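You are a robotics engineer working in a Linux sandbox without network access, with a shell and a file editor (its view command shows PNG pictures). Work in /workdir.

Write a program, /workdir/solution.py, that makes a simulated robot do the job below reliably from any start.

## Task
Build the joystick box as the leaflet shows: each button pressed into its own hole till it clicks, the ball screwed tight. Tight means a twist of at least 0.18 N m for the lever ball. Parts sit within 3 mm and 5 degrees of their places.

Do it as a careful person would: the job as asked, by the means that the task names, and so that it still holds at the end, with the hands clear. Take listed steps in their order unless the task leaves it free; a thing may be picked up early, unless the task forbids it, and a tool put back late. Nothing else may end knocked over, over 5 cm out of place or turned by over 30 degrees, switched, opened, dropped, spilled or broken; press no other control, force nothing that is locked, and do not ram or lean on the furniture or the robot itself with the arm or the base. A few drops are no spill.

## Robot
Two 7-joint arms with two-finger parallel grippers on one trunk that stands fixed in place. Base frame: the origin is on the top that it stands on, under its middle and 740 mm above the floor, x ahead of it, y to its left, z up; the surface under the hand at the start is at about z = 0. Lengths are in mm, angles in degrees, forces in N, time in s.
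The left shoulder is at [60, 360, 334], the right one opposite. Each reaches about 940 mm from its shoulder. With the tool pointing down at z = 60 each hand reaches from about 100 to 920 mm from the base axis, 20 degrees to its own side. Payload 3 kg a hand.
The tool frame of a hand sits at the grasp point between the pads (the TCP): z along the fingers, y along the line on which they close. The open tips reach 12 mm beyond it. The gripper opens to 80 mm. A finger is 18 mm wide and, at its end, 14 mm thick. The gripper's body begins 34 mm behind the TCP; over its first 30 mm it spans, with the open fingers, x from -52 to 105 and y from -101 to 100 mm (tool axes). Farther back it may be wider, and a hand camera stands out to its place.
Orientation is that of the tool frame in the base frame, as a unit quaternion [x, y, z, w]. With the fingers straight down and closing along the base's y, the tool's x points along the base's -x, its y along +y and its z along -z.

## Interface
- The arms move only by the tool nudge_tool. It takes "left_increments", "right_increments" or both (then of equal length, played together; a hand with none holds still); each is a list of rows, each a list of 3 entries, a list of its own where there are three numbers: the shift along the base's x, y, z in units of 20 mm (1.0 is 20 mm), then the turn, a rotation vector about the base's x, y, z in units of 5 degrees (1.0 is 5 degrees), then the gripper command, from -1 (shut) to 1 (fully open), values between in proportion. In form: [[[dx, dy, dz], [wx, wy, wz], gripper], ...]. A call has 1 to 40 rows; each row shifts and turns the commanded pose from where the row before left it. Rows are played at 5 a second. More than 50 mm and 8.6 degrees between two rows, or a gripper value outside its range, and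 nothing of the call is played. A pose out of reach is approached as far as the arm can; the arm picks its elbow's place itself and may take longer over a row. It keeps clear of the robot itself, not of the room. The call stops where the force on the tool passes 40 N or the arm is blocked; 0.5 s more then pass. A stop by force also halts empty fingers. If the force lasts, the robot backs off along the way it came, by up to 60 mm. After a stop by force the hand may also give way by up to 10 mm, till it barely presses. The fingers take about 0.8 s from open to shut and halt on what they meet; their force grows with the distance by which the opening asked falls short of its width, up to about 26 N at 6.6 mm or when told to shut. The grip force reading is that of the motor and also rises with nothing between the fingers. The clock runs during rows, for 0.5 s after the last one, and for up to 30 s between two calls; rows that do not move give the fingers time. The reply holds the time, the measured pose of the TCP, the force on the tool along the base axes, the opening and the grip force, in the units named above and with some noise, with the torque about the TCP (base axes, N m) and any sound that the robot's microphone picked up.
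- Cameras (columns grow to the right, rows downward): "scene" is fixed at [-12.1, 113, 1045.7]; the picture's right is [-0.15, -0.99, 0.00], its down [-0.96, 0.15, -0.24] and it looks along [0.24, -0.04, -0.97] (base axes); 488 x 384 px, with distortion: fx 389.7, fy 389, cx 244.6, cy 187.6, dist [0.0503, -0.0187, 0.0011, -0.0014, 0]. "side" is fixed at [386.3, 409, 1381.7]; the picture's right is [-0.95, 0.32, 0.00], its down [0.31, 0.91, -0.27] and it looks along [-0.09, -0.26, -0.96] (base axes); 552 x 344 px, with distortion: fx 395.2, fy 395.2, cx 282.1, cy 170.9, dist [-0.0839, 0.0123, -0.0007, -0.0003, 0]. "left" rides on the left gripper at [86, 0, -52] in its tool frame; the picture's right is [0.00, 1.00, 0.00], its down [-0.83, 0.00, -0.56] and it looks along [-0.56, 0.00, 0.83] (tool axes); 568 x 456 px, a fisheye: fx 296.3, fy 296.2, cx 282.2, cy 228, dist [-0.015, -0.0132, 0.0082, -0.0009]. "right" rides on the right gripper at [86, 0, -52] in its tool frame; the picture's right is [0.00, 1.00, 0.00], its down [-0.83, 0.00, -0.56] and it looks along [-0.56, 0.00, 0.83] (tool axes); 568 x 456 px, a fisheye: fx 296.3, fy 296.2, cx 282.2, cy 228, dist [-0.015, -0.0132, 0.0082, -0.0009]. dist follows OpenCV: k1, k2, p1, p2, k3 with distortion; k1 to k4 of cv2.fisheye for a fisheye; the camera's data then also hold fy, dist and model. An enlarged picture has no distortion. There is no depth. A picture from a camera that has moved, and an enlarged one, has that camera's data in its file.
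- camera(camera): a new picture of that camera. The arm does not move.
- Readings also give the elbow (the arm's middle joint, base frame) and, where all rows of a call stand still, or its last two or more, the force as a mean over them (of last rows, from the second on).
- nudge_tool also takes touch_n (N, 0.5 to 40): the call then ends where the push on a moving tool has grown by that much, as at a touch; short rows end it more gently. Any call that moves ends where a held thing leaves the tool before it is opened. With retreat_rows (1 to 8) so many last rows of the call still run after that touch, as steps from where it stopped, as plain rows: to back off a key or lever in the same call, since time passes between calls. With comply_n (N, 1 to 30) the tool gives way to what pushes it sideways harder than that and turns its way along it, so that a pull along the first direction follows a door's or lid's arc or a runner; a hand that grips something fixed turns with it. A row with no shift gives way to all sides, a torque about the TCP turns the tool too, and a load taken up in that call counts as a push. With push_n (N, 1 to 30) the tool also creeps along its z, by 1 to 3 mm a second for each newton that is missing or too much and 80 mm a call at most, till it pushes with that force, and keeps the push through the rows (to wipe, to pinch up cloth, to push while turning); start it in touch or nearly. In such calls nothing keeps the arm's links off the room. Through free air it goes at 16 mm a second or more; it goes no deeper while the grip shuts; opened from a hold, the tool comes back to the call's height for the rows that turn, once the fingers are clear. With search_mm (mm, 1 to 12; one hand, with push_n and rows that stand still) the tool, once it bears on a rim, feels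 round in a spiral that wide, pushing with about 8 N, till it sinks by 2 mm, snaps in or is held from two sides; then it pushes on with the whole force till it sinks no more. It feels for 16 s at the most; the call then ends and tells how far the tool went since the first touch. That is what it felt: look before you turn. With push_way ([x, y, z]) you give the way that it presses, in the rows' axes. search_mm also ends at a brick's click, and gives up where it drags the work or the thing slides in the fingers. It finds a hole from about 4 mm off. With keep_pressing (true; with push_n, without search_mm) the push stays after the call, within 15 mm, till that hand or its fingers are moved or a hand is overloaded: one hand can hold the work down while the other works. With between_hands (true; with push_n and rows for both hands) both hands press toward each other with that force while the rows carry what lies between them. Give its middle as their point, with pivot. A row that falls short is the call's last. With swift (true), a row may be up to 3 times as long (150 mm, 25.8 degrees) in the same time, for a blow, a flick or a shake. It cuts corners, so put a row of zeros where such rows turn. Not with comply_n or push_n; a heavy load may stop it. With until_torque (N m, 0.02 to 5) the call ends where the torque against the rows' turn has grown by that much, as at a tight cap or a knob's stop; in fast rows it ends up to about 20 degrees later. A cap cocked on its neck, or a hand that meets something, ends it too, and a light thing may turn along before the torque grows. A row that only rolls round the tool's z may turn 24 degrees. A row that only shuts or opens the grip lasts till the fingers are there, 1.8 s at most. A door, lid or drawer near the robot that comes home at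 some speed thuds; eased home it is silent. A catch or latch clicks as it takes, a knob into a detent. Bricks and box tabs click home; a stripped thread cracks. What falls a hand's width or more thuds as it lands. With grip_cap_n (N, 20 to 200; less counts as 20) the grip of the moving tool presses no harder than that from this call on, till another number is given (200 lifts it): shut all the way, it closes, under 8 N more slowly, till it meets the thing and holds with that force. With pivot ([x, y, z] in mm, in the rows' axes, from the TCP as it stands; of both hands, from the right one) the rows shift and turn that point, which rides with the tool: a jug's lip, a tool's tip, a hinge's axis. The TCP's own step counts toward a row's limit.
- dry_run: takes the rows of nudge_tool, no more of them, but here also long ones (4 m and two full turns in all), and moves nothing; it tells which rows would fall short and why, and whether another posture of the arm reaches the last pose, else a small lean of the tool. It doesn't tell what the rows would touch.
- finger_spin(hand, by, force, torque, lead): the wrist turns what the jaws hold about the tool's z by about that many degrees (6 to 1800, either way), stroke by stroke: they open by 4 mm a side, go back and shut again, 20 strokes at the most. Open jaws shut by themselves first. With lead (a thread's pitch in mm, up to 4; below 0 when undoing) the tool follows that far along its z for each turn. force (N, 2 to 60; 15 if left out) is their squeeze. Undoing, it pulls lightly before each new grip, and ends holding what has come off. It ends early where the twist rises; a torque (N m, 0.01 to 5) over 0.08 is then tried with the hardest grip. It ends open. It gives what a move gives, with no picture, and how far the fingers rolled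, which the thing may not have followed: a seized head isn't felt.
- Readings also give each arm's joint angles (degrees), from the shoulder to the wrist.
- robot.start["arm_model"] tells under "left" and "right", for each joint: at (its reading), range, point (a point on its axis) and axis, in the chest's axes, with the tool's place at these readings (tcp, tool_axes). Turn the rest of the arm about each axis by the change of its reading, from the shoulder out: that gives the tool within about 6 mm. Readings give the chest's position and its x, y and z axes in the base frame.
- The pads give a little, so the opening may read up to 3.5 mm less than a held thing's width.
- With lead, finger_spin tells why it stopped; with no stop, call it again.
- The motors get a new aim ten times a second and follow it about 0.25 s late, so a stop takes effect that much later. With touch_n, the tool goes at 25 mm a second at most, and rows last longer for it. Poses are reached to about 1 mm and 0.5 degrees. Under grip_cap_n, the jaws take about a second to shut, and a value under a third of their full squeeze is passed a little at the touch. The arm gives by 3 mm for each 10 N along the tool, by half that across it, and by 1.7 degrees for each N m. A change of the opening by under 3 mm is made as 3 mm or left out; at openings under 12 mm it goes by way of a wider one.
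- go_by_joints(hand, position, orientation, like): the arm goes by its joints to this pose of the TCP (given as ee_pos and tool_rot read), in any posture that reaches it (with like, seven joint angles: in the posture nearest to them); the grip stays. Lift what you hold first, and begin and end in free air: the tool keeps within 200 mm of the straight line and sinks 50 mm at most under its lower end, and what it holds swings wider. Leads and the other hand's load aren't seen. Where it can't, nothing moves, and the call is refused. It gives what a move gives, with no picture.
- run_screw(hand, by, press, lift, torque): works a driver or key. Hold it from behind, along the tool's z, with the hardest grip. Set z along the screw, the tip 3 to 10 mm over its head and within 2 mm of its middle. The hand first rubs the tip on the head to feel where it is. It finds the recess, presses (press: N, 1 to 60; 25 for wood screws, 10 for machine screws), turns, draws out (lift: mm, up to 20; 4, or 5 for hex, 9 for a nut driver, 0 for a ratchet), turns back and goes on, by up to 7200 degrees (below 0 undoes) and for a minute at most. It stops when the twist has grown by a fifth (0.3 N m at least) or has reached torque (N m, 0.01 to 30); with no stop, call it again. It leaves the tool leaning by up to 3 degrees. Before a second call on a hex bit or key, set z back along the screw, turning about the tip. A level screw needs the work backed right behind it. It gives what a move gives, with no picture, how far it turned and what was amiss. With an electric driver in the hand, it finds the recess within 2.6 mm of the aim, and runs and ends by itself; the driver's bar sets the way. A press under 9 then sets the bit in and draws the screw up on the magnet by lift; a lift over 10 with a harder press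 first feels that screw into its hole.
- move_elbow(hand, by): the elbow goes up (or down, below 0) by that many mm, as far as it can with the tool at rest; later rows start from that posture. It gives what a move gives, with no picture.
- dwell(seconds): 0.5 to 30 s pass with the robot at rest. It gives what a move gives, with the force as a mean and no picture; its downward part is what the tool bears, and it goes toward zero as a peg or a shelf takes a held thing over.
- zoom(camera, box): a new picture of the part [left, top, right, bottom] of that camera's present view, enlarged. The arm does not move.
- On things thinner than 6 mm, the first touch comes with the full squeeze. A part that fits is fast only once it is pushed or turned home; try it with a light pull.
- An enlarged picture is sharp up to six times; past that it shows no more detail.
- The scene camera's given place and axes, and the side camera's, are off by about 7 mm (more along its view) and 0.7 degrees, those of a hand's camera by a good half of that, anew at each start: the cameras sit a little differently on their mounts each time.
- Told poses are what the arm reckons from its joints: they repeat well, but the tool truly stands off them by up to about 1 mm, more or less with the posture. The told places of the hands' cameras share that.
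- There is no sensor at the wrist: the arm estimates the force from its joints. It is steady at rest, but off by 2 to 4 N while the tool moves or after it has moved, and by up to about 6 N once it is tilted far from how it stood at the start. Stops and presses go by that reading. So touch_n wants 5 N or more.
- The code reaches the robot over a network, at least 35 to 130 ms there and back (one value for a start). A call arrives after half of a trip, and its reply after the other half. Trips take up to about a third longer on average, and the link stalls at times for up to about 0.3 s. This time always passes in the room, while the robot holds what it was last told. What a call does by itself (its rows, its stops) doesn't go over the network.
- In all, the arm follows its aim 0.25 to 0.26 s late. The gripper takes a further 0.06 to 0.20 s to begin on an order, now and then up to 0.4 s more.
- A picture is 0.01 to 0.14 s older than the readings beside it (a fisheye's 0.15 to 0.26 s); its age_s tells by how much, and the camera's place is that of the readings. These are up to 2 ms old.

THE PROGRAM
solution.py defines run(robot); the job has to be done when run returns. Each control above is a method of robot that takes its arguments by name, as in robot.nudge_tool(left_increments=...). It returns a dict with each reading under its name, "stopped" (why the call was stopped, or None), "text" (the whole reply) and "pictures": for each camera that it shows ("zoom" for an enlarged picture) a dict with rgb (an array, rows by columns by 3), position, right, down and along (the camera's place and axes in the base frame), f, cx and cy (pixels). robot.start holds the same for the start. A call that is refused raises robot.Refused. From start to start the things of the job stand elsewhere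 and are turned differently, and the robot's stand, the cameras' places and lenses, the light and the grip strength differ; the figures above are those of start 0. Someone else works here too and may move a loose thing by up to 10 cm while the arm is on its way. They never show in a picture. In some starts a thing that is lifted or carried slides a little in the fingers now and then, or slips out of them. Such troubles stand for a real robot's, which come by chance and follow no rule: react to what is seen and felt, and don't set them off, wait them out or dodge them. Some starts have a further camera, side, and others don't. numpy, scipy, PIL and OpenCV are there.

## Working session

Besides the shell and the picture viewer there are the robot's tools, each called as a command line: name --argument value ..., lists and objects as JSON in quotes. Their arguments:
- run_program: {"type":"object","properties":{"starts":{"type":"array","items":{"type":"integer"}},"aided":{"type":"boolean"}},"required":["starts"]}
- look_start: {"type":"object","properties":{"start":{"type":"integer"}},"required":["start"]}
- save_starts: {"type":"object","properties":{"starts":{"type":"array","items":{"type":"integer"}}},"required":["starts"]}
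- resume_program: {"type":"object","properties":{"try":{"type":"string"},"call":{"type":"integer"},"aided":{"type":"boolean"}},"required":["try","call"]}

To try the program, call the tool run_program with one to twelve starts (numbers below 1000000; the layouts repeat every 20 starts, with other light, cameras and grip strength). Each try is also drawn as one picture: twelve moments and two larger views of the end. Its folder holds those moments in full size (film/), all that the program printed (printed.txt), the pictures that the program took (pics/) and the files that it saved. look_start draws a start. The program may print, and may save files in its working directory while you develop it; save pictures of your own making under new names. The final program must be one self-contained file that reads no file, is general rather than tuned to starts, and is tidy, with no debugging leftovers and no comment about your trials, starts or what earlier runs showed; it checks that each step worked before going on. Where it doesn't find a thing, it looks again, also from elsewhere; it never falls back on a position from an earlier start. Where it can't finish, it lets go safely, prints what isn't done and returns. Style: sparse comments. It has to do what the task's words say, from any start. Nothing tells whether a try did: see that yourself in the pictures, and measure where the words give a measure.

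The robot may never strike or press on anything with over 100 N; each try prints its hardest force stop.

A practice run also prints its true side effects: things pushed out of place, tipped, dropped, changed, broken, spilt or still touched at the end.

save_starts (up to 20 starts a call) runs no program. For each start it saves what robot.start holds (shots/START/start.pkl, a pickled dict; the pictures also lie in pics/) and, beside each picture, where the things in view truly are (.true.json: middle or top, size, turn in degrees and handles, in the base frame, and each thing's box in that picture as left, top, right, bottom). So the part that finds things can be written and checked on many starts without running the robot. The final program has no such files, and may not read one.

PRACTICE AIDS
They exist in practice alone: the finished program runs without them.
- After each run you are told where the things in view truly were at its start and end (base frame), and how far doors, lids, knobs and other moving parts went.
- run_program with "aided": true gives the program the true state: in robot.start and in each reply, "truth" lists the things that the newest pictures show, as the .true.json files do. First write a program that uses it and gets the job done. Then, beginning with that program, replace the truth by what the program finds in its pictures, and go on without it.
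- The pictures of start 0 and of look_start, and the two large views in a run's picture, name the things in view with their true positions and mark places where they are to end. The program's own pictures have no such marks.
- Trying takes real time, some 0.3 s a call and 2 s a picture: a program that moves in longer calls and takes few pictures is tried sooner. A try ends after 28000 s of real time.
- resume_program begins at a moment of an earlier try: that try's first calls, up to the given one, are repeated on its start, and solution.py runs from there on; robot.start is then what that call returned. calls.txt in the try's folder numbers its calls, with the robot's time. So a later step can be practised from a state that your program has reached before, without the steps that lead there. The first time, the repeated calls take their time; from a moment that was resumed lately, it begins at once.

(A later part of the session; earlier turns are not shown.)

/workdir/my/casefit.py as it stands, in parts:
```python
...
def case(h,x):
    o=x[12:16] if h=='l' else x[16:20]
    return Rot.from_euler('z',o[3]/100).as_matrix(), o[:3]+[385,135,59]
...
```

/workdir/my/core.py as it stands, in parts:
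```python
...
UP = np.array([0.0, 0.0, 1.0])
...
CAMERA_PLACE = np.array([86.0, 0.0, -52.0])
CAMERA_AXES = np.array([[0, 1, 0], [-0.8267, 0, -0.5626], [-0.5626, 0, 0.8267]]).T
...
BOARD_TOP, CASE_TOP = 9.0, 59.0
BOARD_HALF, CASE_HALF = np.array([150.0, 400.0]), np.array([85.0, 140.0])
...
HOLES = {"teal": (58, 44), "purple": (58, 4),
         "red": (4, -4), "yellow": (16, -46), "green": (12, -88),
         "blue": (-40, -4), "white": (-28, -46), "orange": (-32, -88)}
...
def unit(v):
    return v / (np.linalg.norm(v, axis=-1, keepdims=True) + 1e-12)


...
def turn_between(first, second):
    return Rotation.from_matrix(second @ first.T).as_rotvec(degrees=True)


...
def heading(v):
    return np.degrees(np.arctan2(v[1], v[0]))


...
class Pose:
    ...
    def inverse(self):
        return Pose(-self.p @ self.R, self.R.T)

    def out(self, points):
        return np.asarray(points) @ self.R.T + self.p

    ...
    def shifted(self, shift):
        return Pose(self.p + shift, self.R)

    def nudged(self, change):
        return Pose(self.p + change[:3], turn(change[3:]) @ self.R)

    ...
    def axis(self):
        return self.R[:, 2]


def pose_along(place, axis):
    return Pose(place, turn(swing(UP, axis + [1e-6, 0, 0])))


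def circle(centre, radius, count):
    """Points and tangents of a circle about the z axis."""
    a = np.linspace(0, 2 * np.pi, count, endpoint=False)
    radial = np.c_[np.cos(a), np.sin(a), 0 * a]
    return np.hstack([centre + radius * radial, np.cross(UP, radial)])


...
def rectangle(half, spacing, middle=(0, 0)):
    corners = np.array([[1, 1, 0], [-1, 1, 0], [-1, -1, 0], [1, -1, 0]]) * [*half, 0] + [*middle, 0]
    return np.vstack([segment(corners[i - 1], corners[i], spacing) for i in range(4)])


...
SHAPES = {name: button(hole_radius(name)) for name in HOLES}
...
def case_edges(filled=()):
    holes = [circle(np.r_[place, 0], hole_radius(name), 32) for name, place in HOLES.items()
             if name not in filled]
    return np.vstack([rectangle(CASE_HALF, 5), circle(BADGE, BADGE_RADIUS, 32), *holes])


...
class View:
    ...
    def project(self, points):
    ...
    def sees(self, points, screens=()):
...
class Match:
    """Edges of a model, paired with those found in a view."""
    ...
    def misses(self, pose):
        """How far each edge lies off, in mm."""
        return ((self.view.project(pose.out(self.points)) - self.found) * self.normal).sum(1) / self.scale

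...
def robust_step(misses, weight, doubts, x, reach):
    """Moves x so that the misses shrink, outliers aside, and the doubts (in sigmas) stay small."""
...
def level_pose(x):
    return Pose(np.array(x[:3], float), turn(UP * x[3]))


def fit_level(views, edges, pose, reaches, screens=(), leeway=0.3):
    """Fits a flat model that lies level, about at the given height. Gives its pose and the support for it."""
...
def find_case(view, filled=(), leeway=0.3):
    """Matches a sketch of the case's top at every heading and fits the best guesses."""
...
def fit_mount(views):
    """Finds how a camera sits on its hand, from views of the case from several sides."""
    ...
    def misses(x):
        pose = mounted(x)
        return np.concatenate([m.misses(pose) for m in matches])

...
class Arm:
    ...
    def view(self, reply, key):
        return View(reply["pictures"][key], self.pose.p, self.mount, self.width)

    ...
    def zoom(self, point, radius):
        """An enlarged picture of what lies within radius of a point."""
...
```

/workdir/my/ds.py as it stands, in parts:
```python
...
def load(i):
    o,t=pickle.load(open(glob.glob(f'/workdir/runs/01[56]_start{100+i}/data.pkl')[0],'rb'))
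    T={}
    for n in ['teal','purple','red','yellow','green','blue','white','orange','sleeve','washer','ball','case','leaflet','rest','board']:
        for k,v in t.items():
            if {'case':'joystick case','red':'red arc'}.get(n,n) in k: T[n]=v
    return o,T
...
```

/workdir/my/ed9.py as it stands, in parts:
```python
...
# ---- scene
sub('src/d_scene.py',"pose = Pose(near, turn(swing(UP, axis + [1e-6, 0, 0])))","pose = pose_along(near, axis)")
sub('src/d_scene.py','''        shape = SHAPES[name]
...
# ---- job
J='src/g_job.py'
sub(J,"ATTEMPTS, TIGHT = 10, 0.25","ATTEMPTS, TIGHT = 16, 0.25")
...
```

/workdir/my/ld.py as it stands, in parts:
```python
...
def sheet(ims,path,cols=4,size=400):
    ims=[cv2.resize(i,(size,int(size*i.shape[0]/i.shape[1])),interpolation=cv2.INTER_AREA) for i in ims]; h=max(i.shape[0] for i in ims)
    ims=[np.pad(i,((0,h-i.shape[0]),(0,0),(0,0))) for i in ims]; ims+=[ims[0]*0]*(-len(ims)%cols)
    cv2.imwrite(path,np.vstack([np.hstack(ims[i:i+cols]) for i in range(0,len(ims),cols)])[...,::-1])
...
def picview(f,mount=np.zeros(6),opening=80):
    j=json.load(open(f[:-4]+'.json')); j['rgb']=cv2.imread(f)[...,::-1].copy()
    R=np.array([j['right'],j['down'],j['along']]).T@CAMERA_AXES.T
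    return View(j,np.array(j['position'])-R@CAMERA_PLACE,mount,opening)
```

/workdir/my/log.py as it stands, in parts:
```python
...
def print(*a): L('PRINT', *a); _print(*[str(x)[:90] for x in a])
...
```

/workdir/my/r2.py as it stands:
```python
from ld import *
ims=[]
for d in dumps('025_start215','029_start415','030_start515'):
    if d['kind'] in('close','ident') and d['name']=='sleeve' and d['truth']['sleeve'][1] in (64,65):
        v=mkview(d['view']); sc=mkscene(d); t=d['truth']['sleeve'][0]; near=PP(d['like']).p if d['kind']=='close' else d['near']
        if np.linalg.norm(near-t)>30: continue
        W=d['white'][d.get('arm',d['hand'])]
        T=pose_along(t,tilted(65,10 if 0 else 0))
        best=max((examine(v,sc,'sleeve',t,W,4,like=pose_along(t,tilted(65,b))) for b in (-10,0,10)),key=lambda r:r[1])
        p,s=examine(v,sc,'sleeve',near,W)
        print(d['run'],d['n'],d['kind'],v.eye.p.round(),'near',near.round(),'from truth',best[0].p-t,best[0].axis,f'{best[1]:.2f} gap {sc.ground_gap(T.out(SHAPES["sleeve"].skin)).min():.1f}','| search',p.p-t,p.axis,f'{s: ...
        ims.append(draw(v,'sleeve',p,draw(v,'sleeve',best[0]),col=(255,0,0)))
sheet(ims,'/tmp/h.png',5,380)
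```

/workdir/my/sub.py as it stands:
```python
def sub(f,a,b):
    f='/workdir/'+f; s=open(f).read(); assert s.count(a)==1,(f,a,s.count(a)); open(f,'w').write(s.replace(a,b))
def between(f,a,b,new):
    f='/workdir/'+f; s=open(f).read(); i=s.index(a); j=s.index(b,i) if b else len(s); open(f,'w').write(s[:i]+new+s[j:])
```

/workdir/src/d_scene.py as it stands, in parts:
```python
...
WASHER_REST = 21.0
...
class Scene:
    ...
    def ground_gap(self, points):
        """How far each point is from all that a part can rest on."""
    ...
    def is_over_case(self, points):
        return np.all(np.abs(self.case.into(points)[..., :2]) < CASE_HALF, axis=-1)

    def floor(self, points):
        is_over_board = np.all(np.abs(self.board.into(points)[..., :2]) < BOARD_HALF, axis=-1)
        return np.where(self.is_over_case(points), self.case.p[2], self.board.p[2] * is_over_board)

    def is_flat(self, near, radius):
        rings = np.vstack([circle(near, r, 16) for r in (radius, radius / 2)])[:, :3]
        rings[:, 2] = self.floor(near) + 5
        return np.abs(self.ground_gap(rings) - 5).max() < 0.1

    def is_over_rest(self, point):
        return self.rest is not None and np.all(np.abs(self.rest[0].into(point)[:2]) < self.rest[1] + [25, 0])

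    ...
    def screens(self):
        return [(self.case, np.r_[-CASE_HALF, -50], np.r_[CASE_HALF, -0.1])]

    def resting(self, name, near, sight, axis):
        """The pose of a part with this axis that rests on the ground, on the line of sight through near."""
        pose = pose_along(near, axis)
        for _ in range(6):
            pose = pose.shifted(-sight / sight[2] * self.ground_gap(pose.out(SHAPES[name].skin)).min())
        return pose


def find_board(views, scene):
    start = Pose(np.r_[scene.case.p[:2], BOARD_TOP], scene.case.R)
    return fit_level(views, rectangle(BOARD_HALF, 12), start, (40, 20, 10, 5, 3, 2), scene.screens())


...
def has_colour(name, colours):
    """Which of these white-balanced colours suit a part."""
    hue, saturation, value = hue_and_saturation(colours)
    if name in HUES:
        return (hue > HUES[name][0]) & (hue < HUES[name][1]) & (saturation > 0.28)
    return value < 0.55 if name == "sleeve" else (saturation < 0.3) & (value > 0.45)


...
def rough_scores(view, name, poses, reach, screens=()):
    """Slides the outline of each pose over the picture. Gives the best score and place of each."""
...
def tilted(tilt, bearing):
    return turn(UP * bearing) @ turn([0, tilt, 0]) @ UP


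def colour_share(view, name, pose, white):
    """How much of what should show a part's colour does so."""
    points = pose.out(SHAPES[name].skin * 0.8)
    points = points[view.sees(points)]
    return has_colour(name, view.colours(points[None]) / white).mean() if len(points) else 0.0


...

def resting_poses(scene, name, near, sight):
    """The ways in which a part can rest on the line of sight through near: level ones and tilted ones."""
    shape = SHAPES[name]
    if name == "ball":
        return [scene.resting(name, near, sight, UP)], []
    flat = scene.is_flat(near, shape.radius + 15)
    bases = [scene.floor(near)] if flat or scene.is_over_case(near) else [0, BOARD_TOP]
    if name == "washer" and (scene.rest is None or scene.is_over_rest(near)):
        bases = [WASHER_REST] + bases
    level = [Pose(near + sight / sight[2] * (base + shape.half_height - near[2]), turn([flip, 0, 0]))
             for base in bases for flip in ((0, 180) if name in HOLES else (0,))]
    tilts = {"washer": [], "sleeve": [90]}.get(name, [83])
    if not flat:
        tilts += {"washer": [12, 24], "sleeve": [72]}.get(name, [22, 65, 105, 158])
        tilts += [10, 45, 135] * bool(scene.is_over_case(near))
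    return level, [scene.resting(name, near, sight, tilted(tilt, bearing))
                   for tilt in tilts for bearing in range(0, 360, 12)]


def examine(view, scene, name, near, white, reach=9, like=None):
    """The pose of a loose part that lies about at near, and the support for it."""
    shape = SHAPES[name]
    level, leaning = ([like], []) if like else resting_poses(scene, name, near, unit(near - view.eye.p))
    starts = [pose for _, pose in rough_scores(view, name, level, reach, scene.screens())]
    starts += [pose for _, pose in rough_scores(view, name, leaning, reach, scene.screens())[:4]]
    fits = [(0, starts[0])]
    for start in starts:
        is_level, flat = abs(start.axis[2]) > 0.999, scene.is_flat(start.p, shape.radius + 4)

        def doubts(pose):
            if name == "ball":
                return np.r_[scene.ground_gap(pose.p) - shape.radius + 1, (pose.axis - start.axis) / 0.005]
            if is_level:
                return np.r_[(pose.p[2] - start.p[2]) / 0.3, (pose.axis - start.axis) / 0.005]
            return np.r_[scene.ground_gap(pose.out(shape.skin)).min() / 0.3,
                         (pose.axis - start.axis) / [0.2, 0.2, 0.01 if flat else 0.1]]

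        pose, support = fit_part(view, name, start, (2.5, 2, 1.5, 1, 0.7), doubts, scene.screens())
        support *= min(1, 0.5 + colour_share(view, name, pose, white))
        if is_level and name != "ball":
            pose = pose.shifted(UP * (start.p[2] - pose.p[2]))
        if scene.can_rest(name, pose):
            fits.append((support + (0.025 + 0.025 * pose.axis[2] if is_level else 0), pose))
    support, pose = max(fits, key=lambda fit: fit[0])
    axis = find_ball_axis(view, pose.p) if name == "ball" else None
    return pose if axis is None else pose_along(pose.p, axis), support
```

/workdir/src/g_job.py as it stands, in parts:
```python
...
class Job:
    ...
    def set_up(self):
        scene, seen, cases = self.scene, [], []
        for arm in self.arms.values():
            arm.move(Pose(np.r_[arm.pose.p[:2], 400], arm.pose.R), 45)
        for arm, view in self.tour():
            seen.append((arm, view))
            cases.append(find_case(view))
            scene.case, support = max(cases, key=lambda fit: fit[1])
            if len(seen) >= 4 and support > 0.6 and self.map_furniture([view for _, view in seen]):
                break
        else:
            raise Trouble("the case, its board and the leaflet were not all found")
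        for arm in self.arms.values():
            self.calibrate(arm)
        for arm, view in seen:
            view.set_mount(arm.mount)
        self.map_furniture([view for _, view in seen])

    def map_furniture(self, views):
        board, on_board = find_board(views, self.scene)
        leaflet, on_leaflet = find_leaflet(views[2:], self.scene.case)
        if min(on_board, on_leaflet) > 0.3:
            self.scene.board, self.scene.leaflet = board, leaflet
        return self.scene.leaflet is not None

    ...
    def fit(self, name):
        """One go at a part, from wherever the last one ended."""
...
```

View /tmp/h.png

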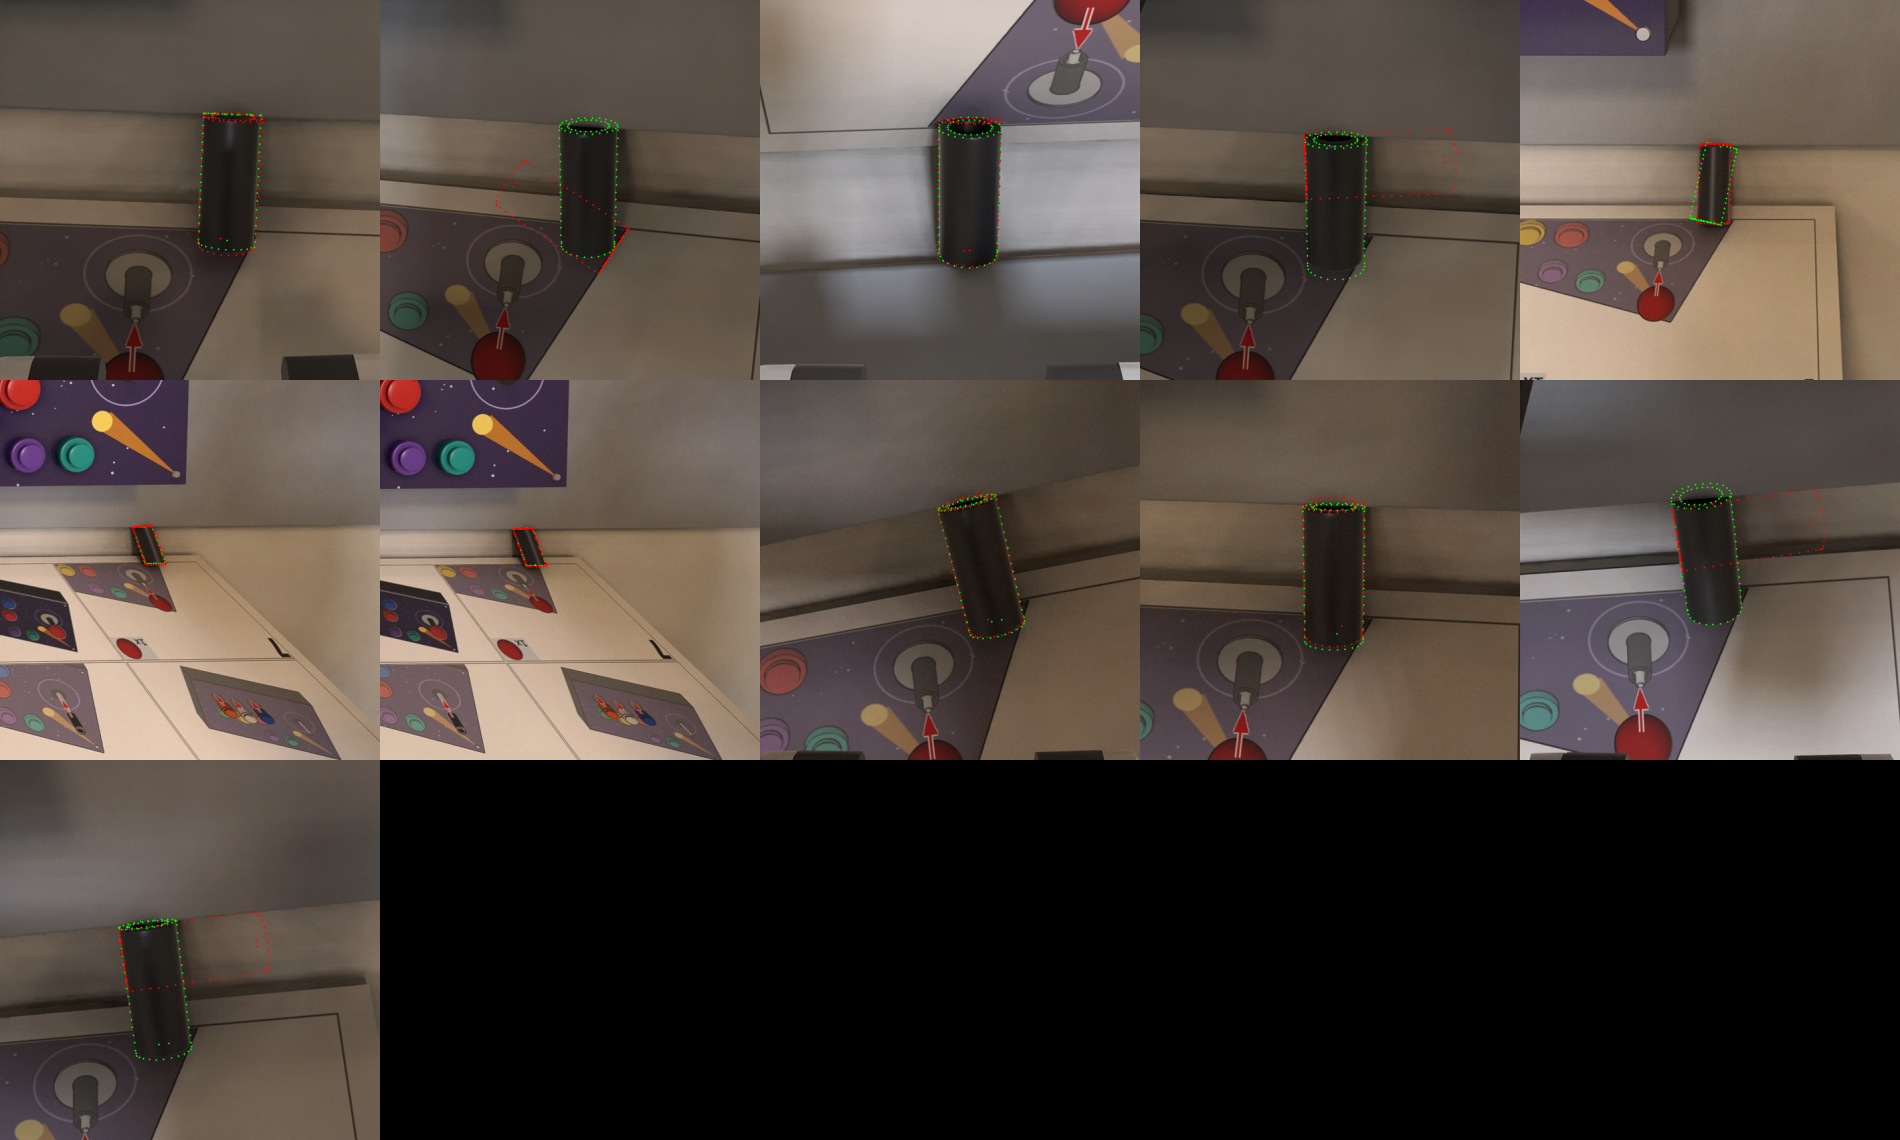

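```bash
cd /workdir/my && cp -r ../src src_ctx7 && python3 - <<'E'
from sub import sub, between
f='src/d_scene.py'
sub(f,"""        return [(self.case, np.r_[-CASE_HALF, -50], np.r_[CASE_HALF, -0.1])]
""","""        return [(self.case, np.r_[-CASE_HALF, -50], np.r_[CASE_HALF, -0.1]),
                (self.board, np.r_[-BOARD_HALF, -9], np.r_[BOARD_HALF, -1.5])]
""")
sub(f,"""def find_board(views, scene):
    start = Pose(np.r_[scene.case.p[:2], BOARD_TOP], scene.case.R)
    return fit_level(views, rectangle(BOARD_HALF, 12), start, (40, 20, 10, 5, 3, 2), scene.screens())
""","""def find_board(views, case):
    start, screen = Pose(np.r_[case.p[:2], BOARD_TOP], case.R), (case, np.r_[-CASE_HALF, -50], np.r_[CASE_HALF, 0])
    return fit_level(views, rectangle(BOARD_HALF, 12), start, (40, 20, 10, 5, 3, 2), [screen])
""")
sub('src/g_job.py',"find_board(views, self.scene)","find_board(views, self.scene.case)")
sub(f,"""    def resting(self, name, near, sight, axis):""","""    def contact_gaps(self, name, pose):
        \"\"\"A tilted part must bear on something at both sides of its middle.\"\"\"
        skin = pose.out(SHAPES[name].skin)
        gaps, is_ahead = self.ground_gap(skin), (skin - pose.p)[:, :2] @ pose.axis[:2] > 0
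        return np.array([gaps[is_ahead].min(), gaps[~is_ahead].min()])

    def resting(self, name, near, sight, axis):""")
between(f,'def resting_poses(','    fits = [(0, starts[0])]','''def resting_poses(scene, name, near, sight):
    """The ways in which a part can rest on the line of sight through near, in groups of like ones."""
    shape = SHAPES[name]
    if name == "ball":
        return [[scene.resting(name, near, sight, UP)]]

    def standing_on(base, axis):
        pose = pose_along(near, axis)
        return pose.shifted(sight / sight[2] * (base - pose.out(shape.skin)[:, 2].min()))

    flat = scene.is_flat(near, shape.radius + 15)
    bases = [scene.floor(near)] if flat or scene.is_over_case(near) else [0, BOARD_TOP]
    if name == "washer" and (scene.rest is None or scene.is_over_rest(near)):
        bases = [WASHER_REST] + bases
    tilts = {"washer": [], "sleeve": [90]}.get(name, [83])
    if not flat:
        tilts += {"washer": [12, 24], "sleeve": [76, 62]}.get(name, [22, 65, 105, 158])
        tilts += [10, 45, 135] * bool(scene.is_over_case(near))
    axes = [tilted(tilt, bearing) for tilt in tilts for bearing in range(0, 360, 12)]
    return [[standing_on(base, axis) for base in bases for axis in ((UP, -UP) if name in HOLES else (UP,))],
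            [scene.resting(name, near, sight, axis) for axis in axes],
            [standing_on(0, axis) for axis in axes if 0 in bases and not flat]]


def examine(view, scene, name, near, white, reach=9, like=None):
    """The pose of a loose part that lies about at near, and the support for it."""
    shape = SHAPES[name]
    groups = [[like]] if like else resting_poses(scene, name, near, unit(near - view.eye.p))
    starts = [pose for group in groups for _, pose in rough_scores(view, name, group, reach, scene.screens())[:4]]
''')
sub(f,"""            return np.r_[scene.ground_gap(pose.out(shape.skin)).min() / 0.3,
                         (pose.axis - start.axis) / [0.2, 0.2, 0.01 if flat else 0.1]]""","""            return np.r_[scene.contact_gaps(name, pose) / 0.4,
                         (pose.axis - start.axis) / [0.2, 0.2, 0.01 if flat else 0.1]]""")
sub(f,"""    points = points[view.sees(points)]
    return has_colour(name, view.colours(points[None]) / white).mean() if len(points) else 0.0
""","""    points = points[view.sees(points, screens)]
    if not len(points):
        return 0.0
    colours = view.colours(points[None]) / white
    if name == "sleeve":
        colours = np.maximum(colours, 0.55 * colours / (1.7 * np.percentile(colours.max(-1), 25)))
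    return has_colour(name, colours).mean()
""")
sub(f,"def colour_share(view, name, pose, white):","def colour_share(view, name, pose, white, screens):")
sub(f,"colour_share(view, name, pose, white))","colour_share(view, name, pose, white, scene.screens()))")
E
python3 build.py log; python3 r2.py | cut -c1-200
```

```text
025_start215 361 close [446. 227. 155.] near [537. 232.  22.] from truth [-0.32  0.3  -0.43] [0.92 0.01 0.38] 0.60 gap -0.1 | search [-0.32  0.3  -0.42] [0.93 0.01 0.37] 0.61
025_start215 368 close [423. 277. 124.] near [535. 239.  23.] from truth [ 0.07  0.05 -0.17] [0.91 0.   0.41] 0.66 gap -0.1 | search [ 0.07  0.06 -0.13] [0.91 0.   0.41] 0.65
025_start215 387 close [534. 264. 175.] near [541. 244.  13.] from truth [-0.18 -0.95 -0.26] [0.92 0.   0.4 ] 0.69 gap -0.1 | search [-0.19 -0.96 -0.21] [0.92 0.   0.4 ] 0.68
025_start215 400 close [420. 257. 109.] near [541. 240.  14.] from truth [ 0.05  0.04 -0.18] [0.91 0.01 0.41] 0.71 gap -0.1 | search [ 0.03  0.04 -0.16] [0.91 0.01 0.41] 0.70
029_start415 182 ident [358. 272. 456.] near [534. 244.  20.] from truth [-0.42  0.48  0.22] [ 0.9  -0.03  0.43] 0.50 gap -0.6 | search [-0.42  0.51  0.23] [ 0.9  -0.03  0.43] 0.51
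029_start415 400 ident [ 353. -193.  459.] near [536. 232.  20.] from truth [-1.42  0.35 -0.38] [0.92 0.05 0.38] 0.74 gap -0.6 | search [-1.44  0.3  -0.33] [0.92 0.05 0.38] 0.74
029_start415 613 ident [ 354. -192.  459.] near [534. 230.  20.] from truth [-1.35 -0.57 -0.33] [0.92 0.05 0.38] 0.72 gap -0.6 | search [-1.34 -0.57 -0.31] [0.92 0.05 0.38] 0.71
029_start415 804 close [441. 264. 124.] near [538. 235.  18.] from truth [0.47 0.07 0.73] [0.88 0.01 0.48] 0.65 gap -0.6 | search [0.47 0.04 0.77] [0.88 0.01 0.48] 0.63
029_start415 812 close [438. 262. 125.] near [541. 241.  14.] from truth [0.06 0.17 0.52] [0.89 0.01 0.46] 0.61 gap -0.6 | search [0.15 0.16 0.52] [0.88 0.01 0.47] 0.61
030_start515 122 close [412. 257. 109.] near [537. 242.  21.] from truth [-0.04  0.12 -0.29] [ 0.92 -0.    0.4 ] 0.69 gap -0.1 | search [-0.03  0.12 -0.29] [ 0.91 -0.    0.4 ] 0.69
030_start515 132 close [431. 263. 137.] near [529. 252.  15.] from truth [-0.1   0.35 -0.38] [ 0.92 -0.    0.4 ] 0.69 gap -0.1 | search [-0.2   0.35 -0.4 ] [ 0.93 -0.    0.38] 0.67
```

```bash
cd /workdir/my && python3 - <<'E'
from sub import sub, between
f='src/d_scene.py'
sub(f,"""    if name == "sleeve":
        colours = np.maximum(colours, 0.55 * colours / (1.7 * np.percentile(colours.max(-1), 25)))
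    return has_colour(name, colours).mean()
""","""    suits = has_colour(name, colours)
    if name == "sleeve":  # things in the shade are dark too, but not evenly so
        suits &= colours.max(-1) < 1.7 * np.percentile(colours.max(-1), 25)
    return suits.mean()
""")
g='src/g_job.py'
sub(g,"""            seen.append((arm, view))
            cases.append(find_case(view))
            scene.case, support = max(cases, key=lambda fit: fit[1])
            if len(seen) >= 4 and support > 0.6 and self.map_furniture([view for _, view in seen]):
                break
""","""            seen.append((arm, view))
            case, support = find_case(view, leeway=10)
            if support > 0.6:
                # Until the camera is calibrated, the known height of the case tells its own.
                error = UP * (case.p[2] - CASE_TOP)
                view.eye, scene.case = view.eye.shifted(-error), scene.case or case.shifted(-error)
            if len(seen) >= 4 and scene.case and self.map_furniture([view for _, view in seen]):
                break
""")
sub(g,"scene, seen, cases = self.scene, [], []","scene, seen = self.scene, []")
E
python3 build.py log; time OMP_NUM_THREADS=1 python3 r1.py all
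```

```text
885 there 736 good 699 sup pct [0.65 0.77 0.82]
027_start304 300 ident white there sup 0.43 err 1.9 0deg true tilt 0 [ 145. -215.   15.]
027_start308 226 ident sleeve there sup 0.36 err 12.2 90deg true tilt 0 [474. 269.  25.]
029_start402 194 ident yellow there sup 0.22 err 4.9 0deg true tilt 0 [ 484. -222.   24.]
029_start402 699 close white there sup 0.41 err 3.3 0deg true tilt 83 [502. 534.  16.]
029_start402 699 ident white there sup 0.41 err 3.3 0deg true tilt 83 [502. 534.  16.]
029_start402 1087 close washer there sup 0.55 err 2.4 7deg true tilt 173 [358. 292.  12.]
029_start402 1087 ident washer there sup 0.55 err 2.4 7deg true tilt 173 [358. 292.  12.]
029_start406 231 close purple there sup 0.43 err 0.6 0deg true tilt 0 [484. -50.  24.]
029_start406 231 ident purple there sup 0.43 err 0.6 0deg true tilt 0 [484. -50.  24.]
029_start406 1151 ident ball there sup 0.74 err 4.7 0deg true tilt 133 [551. 231.  17.]
029_start408 596 close white there sup 0.51 err 1.7 8deg true tilt 111 [351.  -4.  70.]
029_start415 1004 ident washer there sup 0.19 err 13.0 0deg true tilt 0 [368. 223.  60.]
029_start415 1023 ident washer there sup 0.16 err 13.0 0deg true tilt 0 [368. 223.  60.]
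030_start502 327 close ball there sup 0.22 err 9.7 0deg true tilt 158 [408. 598.  16.]
030_start502 327 ident ball there sup 0.22 err 9.7 0deg true tilt 158 [408. 598.  16.]
030_start506 233 ident teal there sup 0.81 err 4.3 0deg true tilt 0 [ 518. -269.   24.]
030_start506 234 ident red there sup 0.82 err 5.9 0deg true tilt 0 [ 248. -399.   24.]
030_start506 235 ident yellow there sup 0.85 err 5.6 0deg true tilt 0 [ 365. -403.   24.]
030_start506 237 ident orange there sup 0.80 err 4.9 0deg true tilt 0 [ 480. -339.   24.]
030_start506 238 ident white there sup 0.73 err 5.5 0deg true tilt 0 [ 108. -232.   15.]
030_start506 350 close ball there sup 0.09 err 38.0 0deg true tilt 107 [ 490. -512.   17.]
030_start506 350 ident ball there sup 0.09 err 38.0 0deg true tilt 107 [ 490. -512.   17.]
030_start506 363 ident ball there sup 0.77 err 8.2 0deg true tilt 107 [ 490. -512.   17.]
030_start506 364 ident teal there sup 0.82 err 4.1 0deg true tilt 0 [ 518. -269.   24.]
030_start506 365 ident red there sup 0.81 err 6.0 0deg true tilt 0 [ 248. -399.   24.]
030_start506 366 ident yellow there sup 0.87 err 5.5 0deg true tilt 0 [ 365. -403.   24.]
030_start506 367 ident blue there sup 0.54 err 3.6 0deg true tilt 0 [ 336. -265.   24.]
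030_start506 368 ident orange there sup 0.81 err 4.7 0deg true tilt 0 [ 480. -339.   24.]
030_start506 369 ident white there sup 0.72 err 5.8 0deg true tilt 0 [ 108. -232.   15.]
030_start506 620 ident ball there sup 0.83 err 9.5 0deg true tilt 85 [ 614. -493.   17.]
030_start506 621 ident red there sup 0.82 err 5.9 0deg true tilt 0 [ 248. -399.   24.]
030_start506 622 ident yellow there sup 0.85 err 5.4 0deg true tilt 0 [ 365. -403.   24.]
030_start506 624 ident orange there sup 0.83 err 4.6 0deg true tilt 0 [ 480. -339.   24.]
030_start506 625 ident white there sup 0.72 err 5.7 0deg true tilt 0 [ 108. -232.   15.]
030_start506 638 ident teal there sup 0.79 err 3.6 0deg true tilt 0 [ 518. -269.   24.]
030_start517 228 ident white ABSENT sup 0.48 err 559.7 83deg true tilt 0 [ 258. -300.   24.]
030_start517 265 ident yellow there sup 0.30 err 17.5 0deg true tilt 0 [ 384. -218.   24.]
030_start517 267 ident orange there sup 0.45 err 2.0 0deg true tilt 0 [ 264. -155.   24.]
real	6m12.908s
user	12m4.132s
sys	0m11.083s
```

```bash
cd /workdir/my && grep -E "mount|held|  case|like|search" ../runs/030_start506/log.txt | head -16 | cut -c1-170; python3 - <<'E'
from ld import *
z=sorted(glob.glob('/workdir/runs/030_start506/pics/*zoom.png'),key=lambda f:int(f.split('/')[-1].split('_')[0]))[:6]
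for k in (0,3):
    V=[picview(f) for f in z[k:k+3]]; m,c,s=fit_mount(V); print(m,c.p,s)
    ims=[] if k==0 else ims
    for v in V:
        im=v.rgb.copy()
        for x,y in v.project(c.out(case_edges()[:,:3])): cv2.circle(im,(int(round(x)),int(round(y))),1,(0,255,0),-1)
        ims.append(im)
sheet(ims,'/tmp/h.png',3,560)
E
```

```text
[58 49] mount [ 1.   1.2 -4.9 -0.  -0.1  0.4] [ 0.2 -0.1  3.9] [93. 94. 92.]
[99 86] mount [-1.   6.3  3.6  0.1 -0.2 -1.1] [ 1.  -0.1  3.8] [90. 73. 88.]
[130 123]   examine sleeve like [520.   55.5  25. ] tilt 0 sup 0.82 err [1.  0.5 0. ] 0
[145 137]   held [ 0.3  0.  11.2] -> [-0.4  0.2 11.7] lean 0.2 -> -0.3 sup 0.62 err [1.  1.2 0.1] tilt 0.6 0
[145 137]   case [388.1 -14.7  59.2] 1.5 sup 0.92 err [3.1 0.3]
[152 151]      nudge_tool {'push_n': 6, 'search_mm': 4, 'push_way': [0, 0, -1]} [373.7, 74.7, 86.1] F [-0.6, 1.7, 1.7] w 12.5 None stopped in row 3 (right hand): it sank 
[165 160]   examine washer like [325.3 211.2  22. ] tilt 0 sup 0.81 err [0.3 0.2 0. ] 0
[178 173]   held [0.1 0.  7.2] -> [-0.7  0.4  7.4] lean 4.6 -> 4.4 sup 0.63 err [ 0.1  0.3 -0.1] tilt 0.3 0
[178 173]   case [387.5 -14.9  59.5] 1.4 sup 0.93 err [2.5 0.1]
[185 188]      nudge_tool {'push_n': 6, 'search_mm': 4, 'push_way': [0, 0, -1]} [374.5, 73.7, 72.4] F [-0.3, 2.3, 0.9] w 36.6 None stopped in row 3 (right hand): it sank 
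[203 209]   examine ball like [424.1 333.1  25.3] tilt 0 sup 0.96 err [ 0.1  0.1 -0.7] 0
[258 270]   examine ball like [361.  324.9  26.5] tilt 0 sup 0.88 err [ 1.  -0.1  0.5] 107
[350 364]   examine ball like [ 511.5 -480.8   16.5] tilt 90 sup 0.04 err [21.5 31.2 -0.5] 107
[381 395]   examine ball like [ 490.7 -511.7   16.9] tilt 0 sup 0.84 err [ 0.7  0.3 -0.1] 107
[458 481]   examine ball like [ 491.9 -482.2   16.1] tilt 90 sup 0.78 err [ 0.9 -0.2  0.1] 107
[535 563]   examine ball like [ 502.3 -495.8   16.5] tilt 80 sup 0.86 err [-0.7  0.2  0.5] 107
[ 0.58  0.81 -5.1   0.01 -0.09  0.05] [385.59 -13.39  58.49] [np.float64(0.9249182697328118), np.float64(0.9353747308013882), np.float64(0.9154773351954819)]
[-1.35  5.26  3.54  0.06 -0.25 -1.43] [385.81 -14.82  59.02] [np.float64(0.8723840741732607), np.float64(0.6687490204538462), np.float64(0.907514998136037)]
```

View /tmp/h.png

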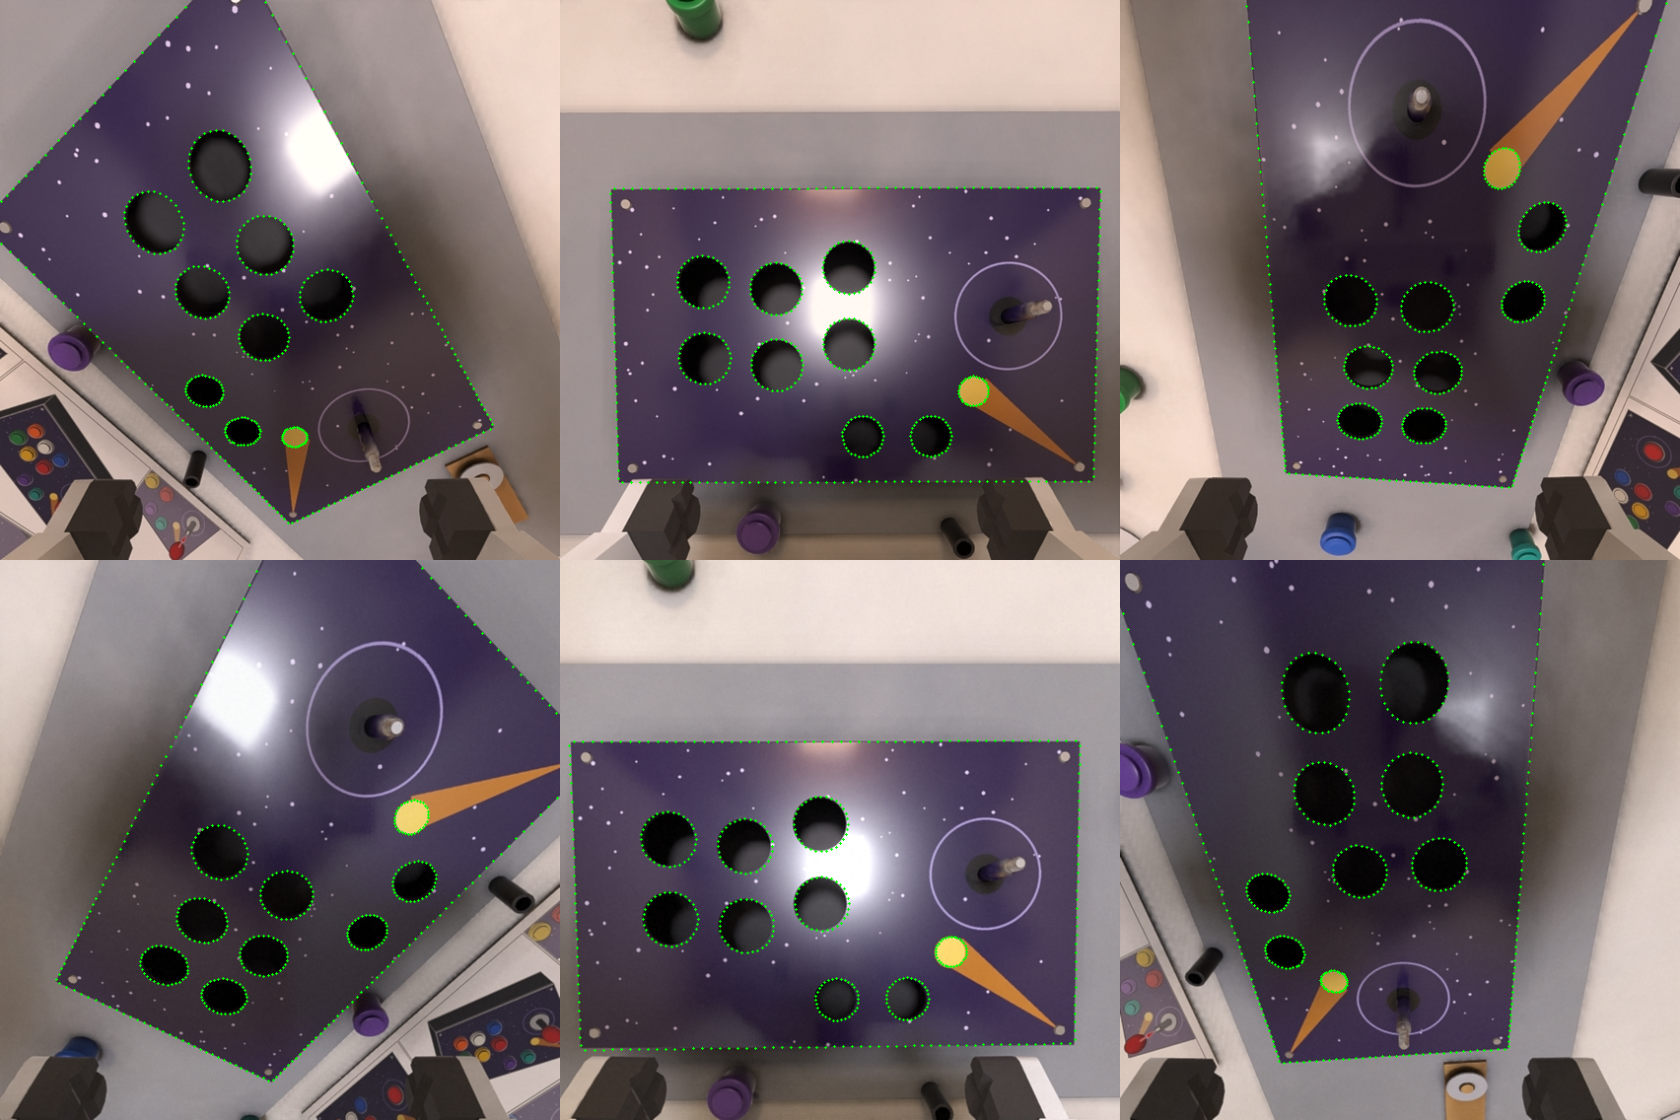

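```bash
cd /workdir/my && cat > c1.py <<'E'
from ld import *
def fit6(v):
    c=find_case(v,leeway=10)[0]; x=np.zeros(6)
    for reach in (4,3,2,1.5,1,1):
        m=Match(v,c.nudged(x),case_edges(),reach); x=robust_step(lambda x:m.misses(c.nudged(x)),m.weight,lambda x:x/50,x,reach)
    return c.nudged(x),m.support(c.nudged(x),1)
if __name__=='__main__':
  for run in sys.argv[1:]:
    z=sorted(glob.glob(f'/workdir/runs/{run}/pics/*zoom.png'),key=lambda f:int(f.split('/')[-1].split('_')[0]))[:6]
    for f in z:
        v=picview(f); c,s=fit6(v); r=turn_between(np.eye(3),c.R)
        print(run[-3:],c.p,'rot',r,'in tool',r@v.tool.R,f'{s:.2f}')
E
python3 c1.py 030_start506 030_start502; grep -h "  case" ../runs/0[23]*/log.txt | awk '{for(i=1;i<=NF;i++) if($i=="sup") print $(i-1)}' | sort -n | uniq -c | tr '\n' ' ' | tr -s ' '
```

```text
506 [385.94 -13.91  53.38] rot [-0.1   0.13  0.25] in tool [-0.03  0.16 -0.25] 0.93
506 [383.14 -14.23  53.76] rot [0.15 0.12 0.2 ] in tool [-0.02  0.12 -0.25] 0.94
506 [384.94 -13.12  53.33] rot [0.09 0.2  0.24] in tool [ 0.21  0.11 -0.23] 0.93
506 [378.59 -17.3   62.6 ] rot [0.18 0.18 0.27] in tool [ 0.06  0.25 -0.27] 0.93
506 [385.29 -23.51  62.71] rot [-0.1   0.09  0.24] in tool [ 0.21  0.09 -0.14] 0.94
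506 [392.86 -17.69  62.58] rot [-0.4  -0.11  0.24] in tool [ 0.17  0.39 -0.23] 0.91
502 [389.97  88.44  52.87] rot [-0.33 -0.26  0.35] in tool [ 0.43  0.12 -0.31] 0.92
502 [388.12  84.46  51.11] rot [-0.22  0.01  0.51] in tool [ 0.45  0.01 -0.31] 0.94
502 [386.37  81.18  52.9 ] rot [0.05 0.58 0.36] in tool [ 0.61  0.1  -0.31] 0.92
502 [386.78  82.18  63.27] rot [-0.26  0.15  0.17] in tool [ 0.29 -0.13 -0.14] 0.93
502 [389.88  84.53  61.36] rot [ 0.01 -0.26  0.22] in tool [ 0.11 -0.26 -0.2 ] 0.94
502 [386.3   88.49  63.23] rot [ 0.17 -0.19  0.16] in tool [ 0.19 -0.18 -0.14] 0.89
 2 -0.9 4 -0.8 5 -0.7 4 -0.6 11 -0.5 14 -0.4 15 -0.3 24 -0.2 23 -0.1 16 -0.0 17 0.0 41 0.1 26 0.2 23 0.3 22 0.4 17 0.5 7 0.6 3 0.7 1 0.8 4 1.4 1 1.5 1 1.7 1 1.8 2 1.9 2 2.0 1 2.2 1 2.4 
```

```bash
cd /workdir/my && cat > c2.py <<'E'
from c1 import *
from multiprocessing import Pool
def one(d):
    z=sorted(glob.glob(d+'/pics/*zoom.png'),key=lambda f:int(f.split('/')[-1].split('_')[0]))[:6]; out=[]
    if len(z)<6: return out
    for k in (0,3):
        V=[picview(f) for f in z[k:k+3]]; F=[fit6(v) for v in V]
        rel=[(v.tool,v.eye.inverse()@c,s) for v,(c,s) in zip(V,F)]
        m,c,s=fit_mount(V); out.append((d[-12:],k,rel,m,c))
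    return out
if __name__=='__main__':
    ds=[d for p in ('024','025','026','027','029','030') for d in sorted(glob.glob(f'/workdir/runs/{p}*'))]
    R=sum(Pool(2).map(one,ds),[]); pickle.dump(R,open('cal.pkl','wb')); print(len(R))
E
OMP_NUM_THREADS=1 python3 c2.py; cat > c3.py <<'E'
from ld import *
from scipy.optimize import least_squares
R=pickle.load(open('cal.pkl','rb')); CAM=Pose(CAMERA_PLACE,CAMERA_AXES)
print('min support',np.sort([s for r in R for _,_,s in r[2]])[:8])
y=np.array([heading(r[4].R[:,0]) for r in R]); print('old yaw',y.std().round(2),np.sort(np.abs(y))[-4:], 'rot std',np.std([r[3][3:] for r in R],0))
def solve(rel,sp,sr,sm,fix=False):
    def f(x):
        case,cam=level_pose(x),CAM.nudged(x[4:]); P=[t@cam@r for t,r,_ in rel]
        return np.concatenate([np.r_[(p.p-case.p)/sp,turn_between(case.R,p.R)/sr] for p in P]+[[(x[2]-CASE_TOP)/.3,x[3]*100*fix],x[4:7]/10,x[7:]/sm])
    p=rel[0][0]@CAM@rel[0][1]; o=least_squares(f,np.r_[p.p,heading(p.R[:,0]),np.zeros(6)]); return o.x,o.fun[:18].reshape(3,6)*np.r_[[sp]*3,[sr]*3]
for sp,sr,sm in ((.7,.2,1),(.7,.15,.5),(.5,.15,.5),(.3,.2,.5),(.7,.1,.4)):
    X=[solve(r[2],sp,sr,sm) for r in R]; y=np.array([x[3] for x,_ in X]); res=np.array([e for _,e in X])
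    print(sp,sr,sm,'yaw',y.mean().round(2),y.std().round(2),np.sort(np.abs(y))[-3:],'res',res.std((0,1)),'max',np.abs(res).max((0,1)),'rot std',np.std([x[7:] for x,_ in X],0),'vs old',np.std([x[4:]-r[3] for (x,_),r in zip(X,R)],0))
E
python3 c3.py
```

```text
66
min support [0.86 0.86 0.87 0.87 0.87 0.87 0.88 0.88]
old yaw 0.46 [0.76 0.88 1.34 1.69] rot std [0.26 0.24 0.44]
0.7 0.2 1 yaw -0.18 0.16 [0.41 0.43 0.57] res [0.11 0.13 0.15 0.06 0.09 0.03] max [0.28 0.76 0.43 0.19 0.27 0.33] rot std [0.24 0.24 0.24] vs old [0.11 0.33 0.28 0.11 0.03 0.36]
0.7 0.15 0.5 yaw -0.14 0.18 [0.4  0.45 0.66] res [0.11 0.13 0.15 0.06 0.1  0.03] max [0.28 0.76 0.43 0.2  0.28 0.33] rot std [0.23 0.23 0.2 ] vs old [0.12 0.34 0.28 0.11 0.03 0.36]
0.5 0.15 0.5 yaw -0.14 0.18 [0.4  0.45 0.66] res [0.11 0.13 0.15 0.06 0.1  0.03] max [0.29 0.75 0.42 0.2  0.28 0.33] rot std [0.23 0.23 0.2 ] vs old [0.12 0.34 0.27 0.11 0.03 0.36]
0.3 0.2 0.5 yaw -0.1 0.2 [0.43 0.48 0.72] res [0.1  0.13 0.15 0.07 0.1  0.03] max [0.29 0.75 0.42 0.21 0.28 0.33] rot std [0.23 0.23 0.16] vs old [0.12 0.36 0.24 0.1  0.03 0.37]
0.7 0.1 0.4 yaw -0.16 0.16 [0.39 0.44 0.62] res [0.11 0.13 0.15 0.06 0.09 0.03] max [0.28 0.76 0.43 0.19 0.27 0.33] rot std [0.24 0.24 0.22] vs old [0.12 0.33 0.28 0.11 0.03 0.36]
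```

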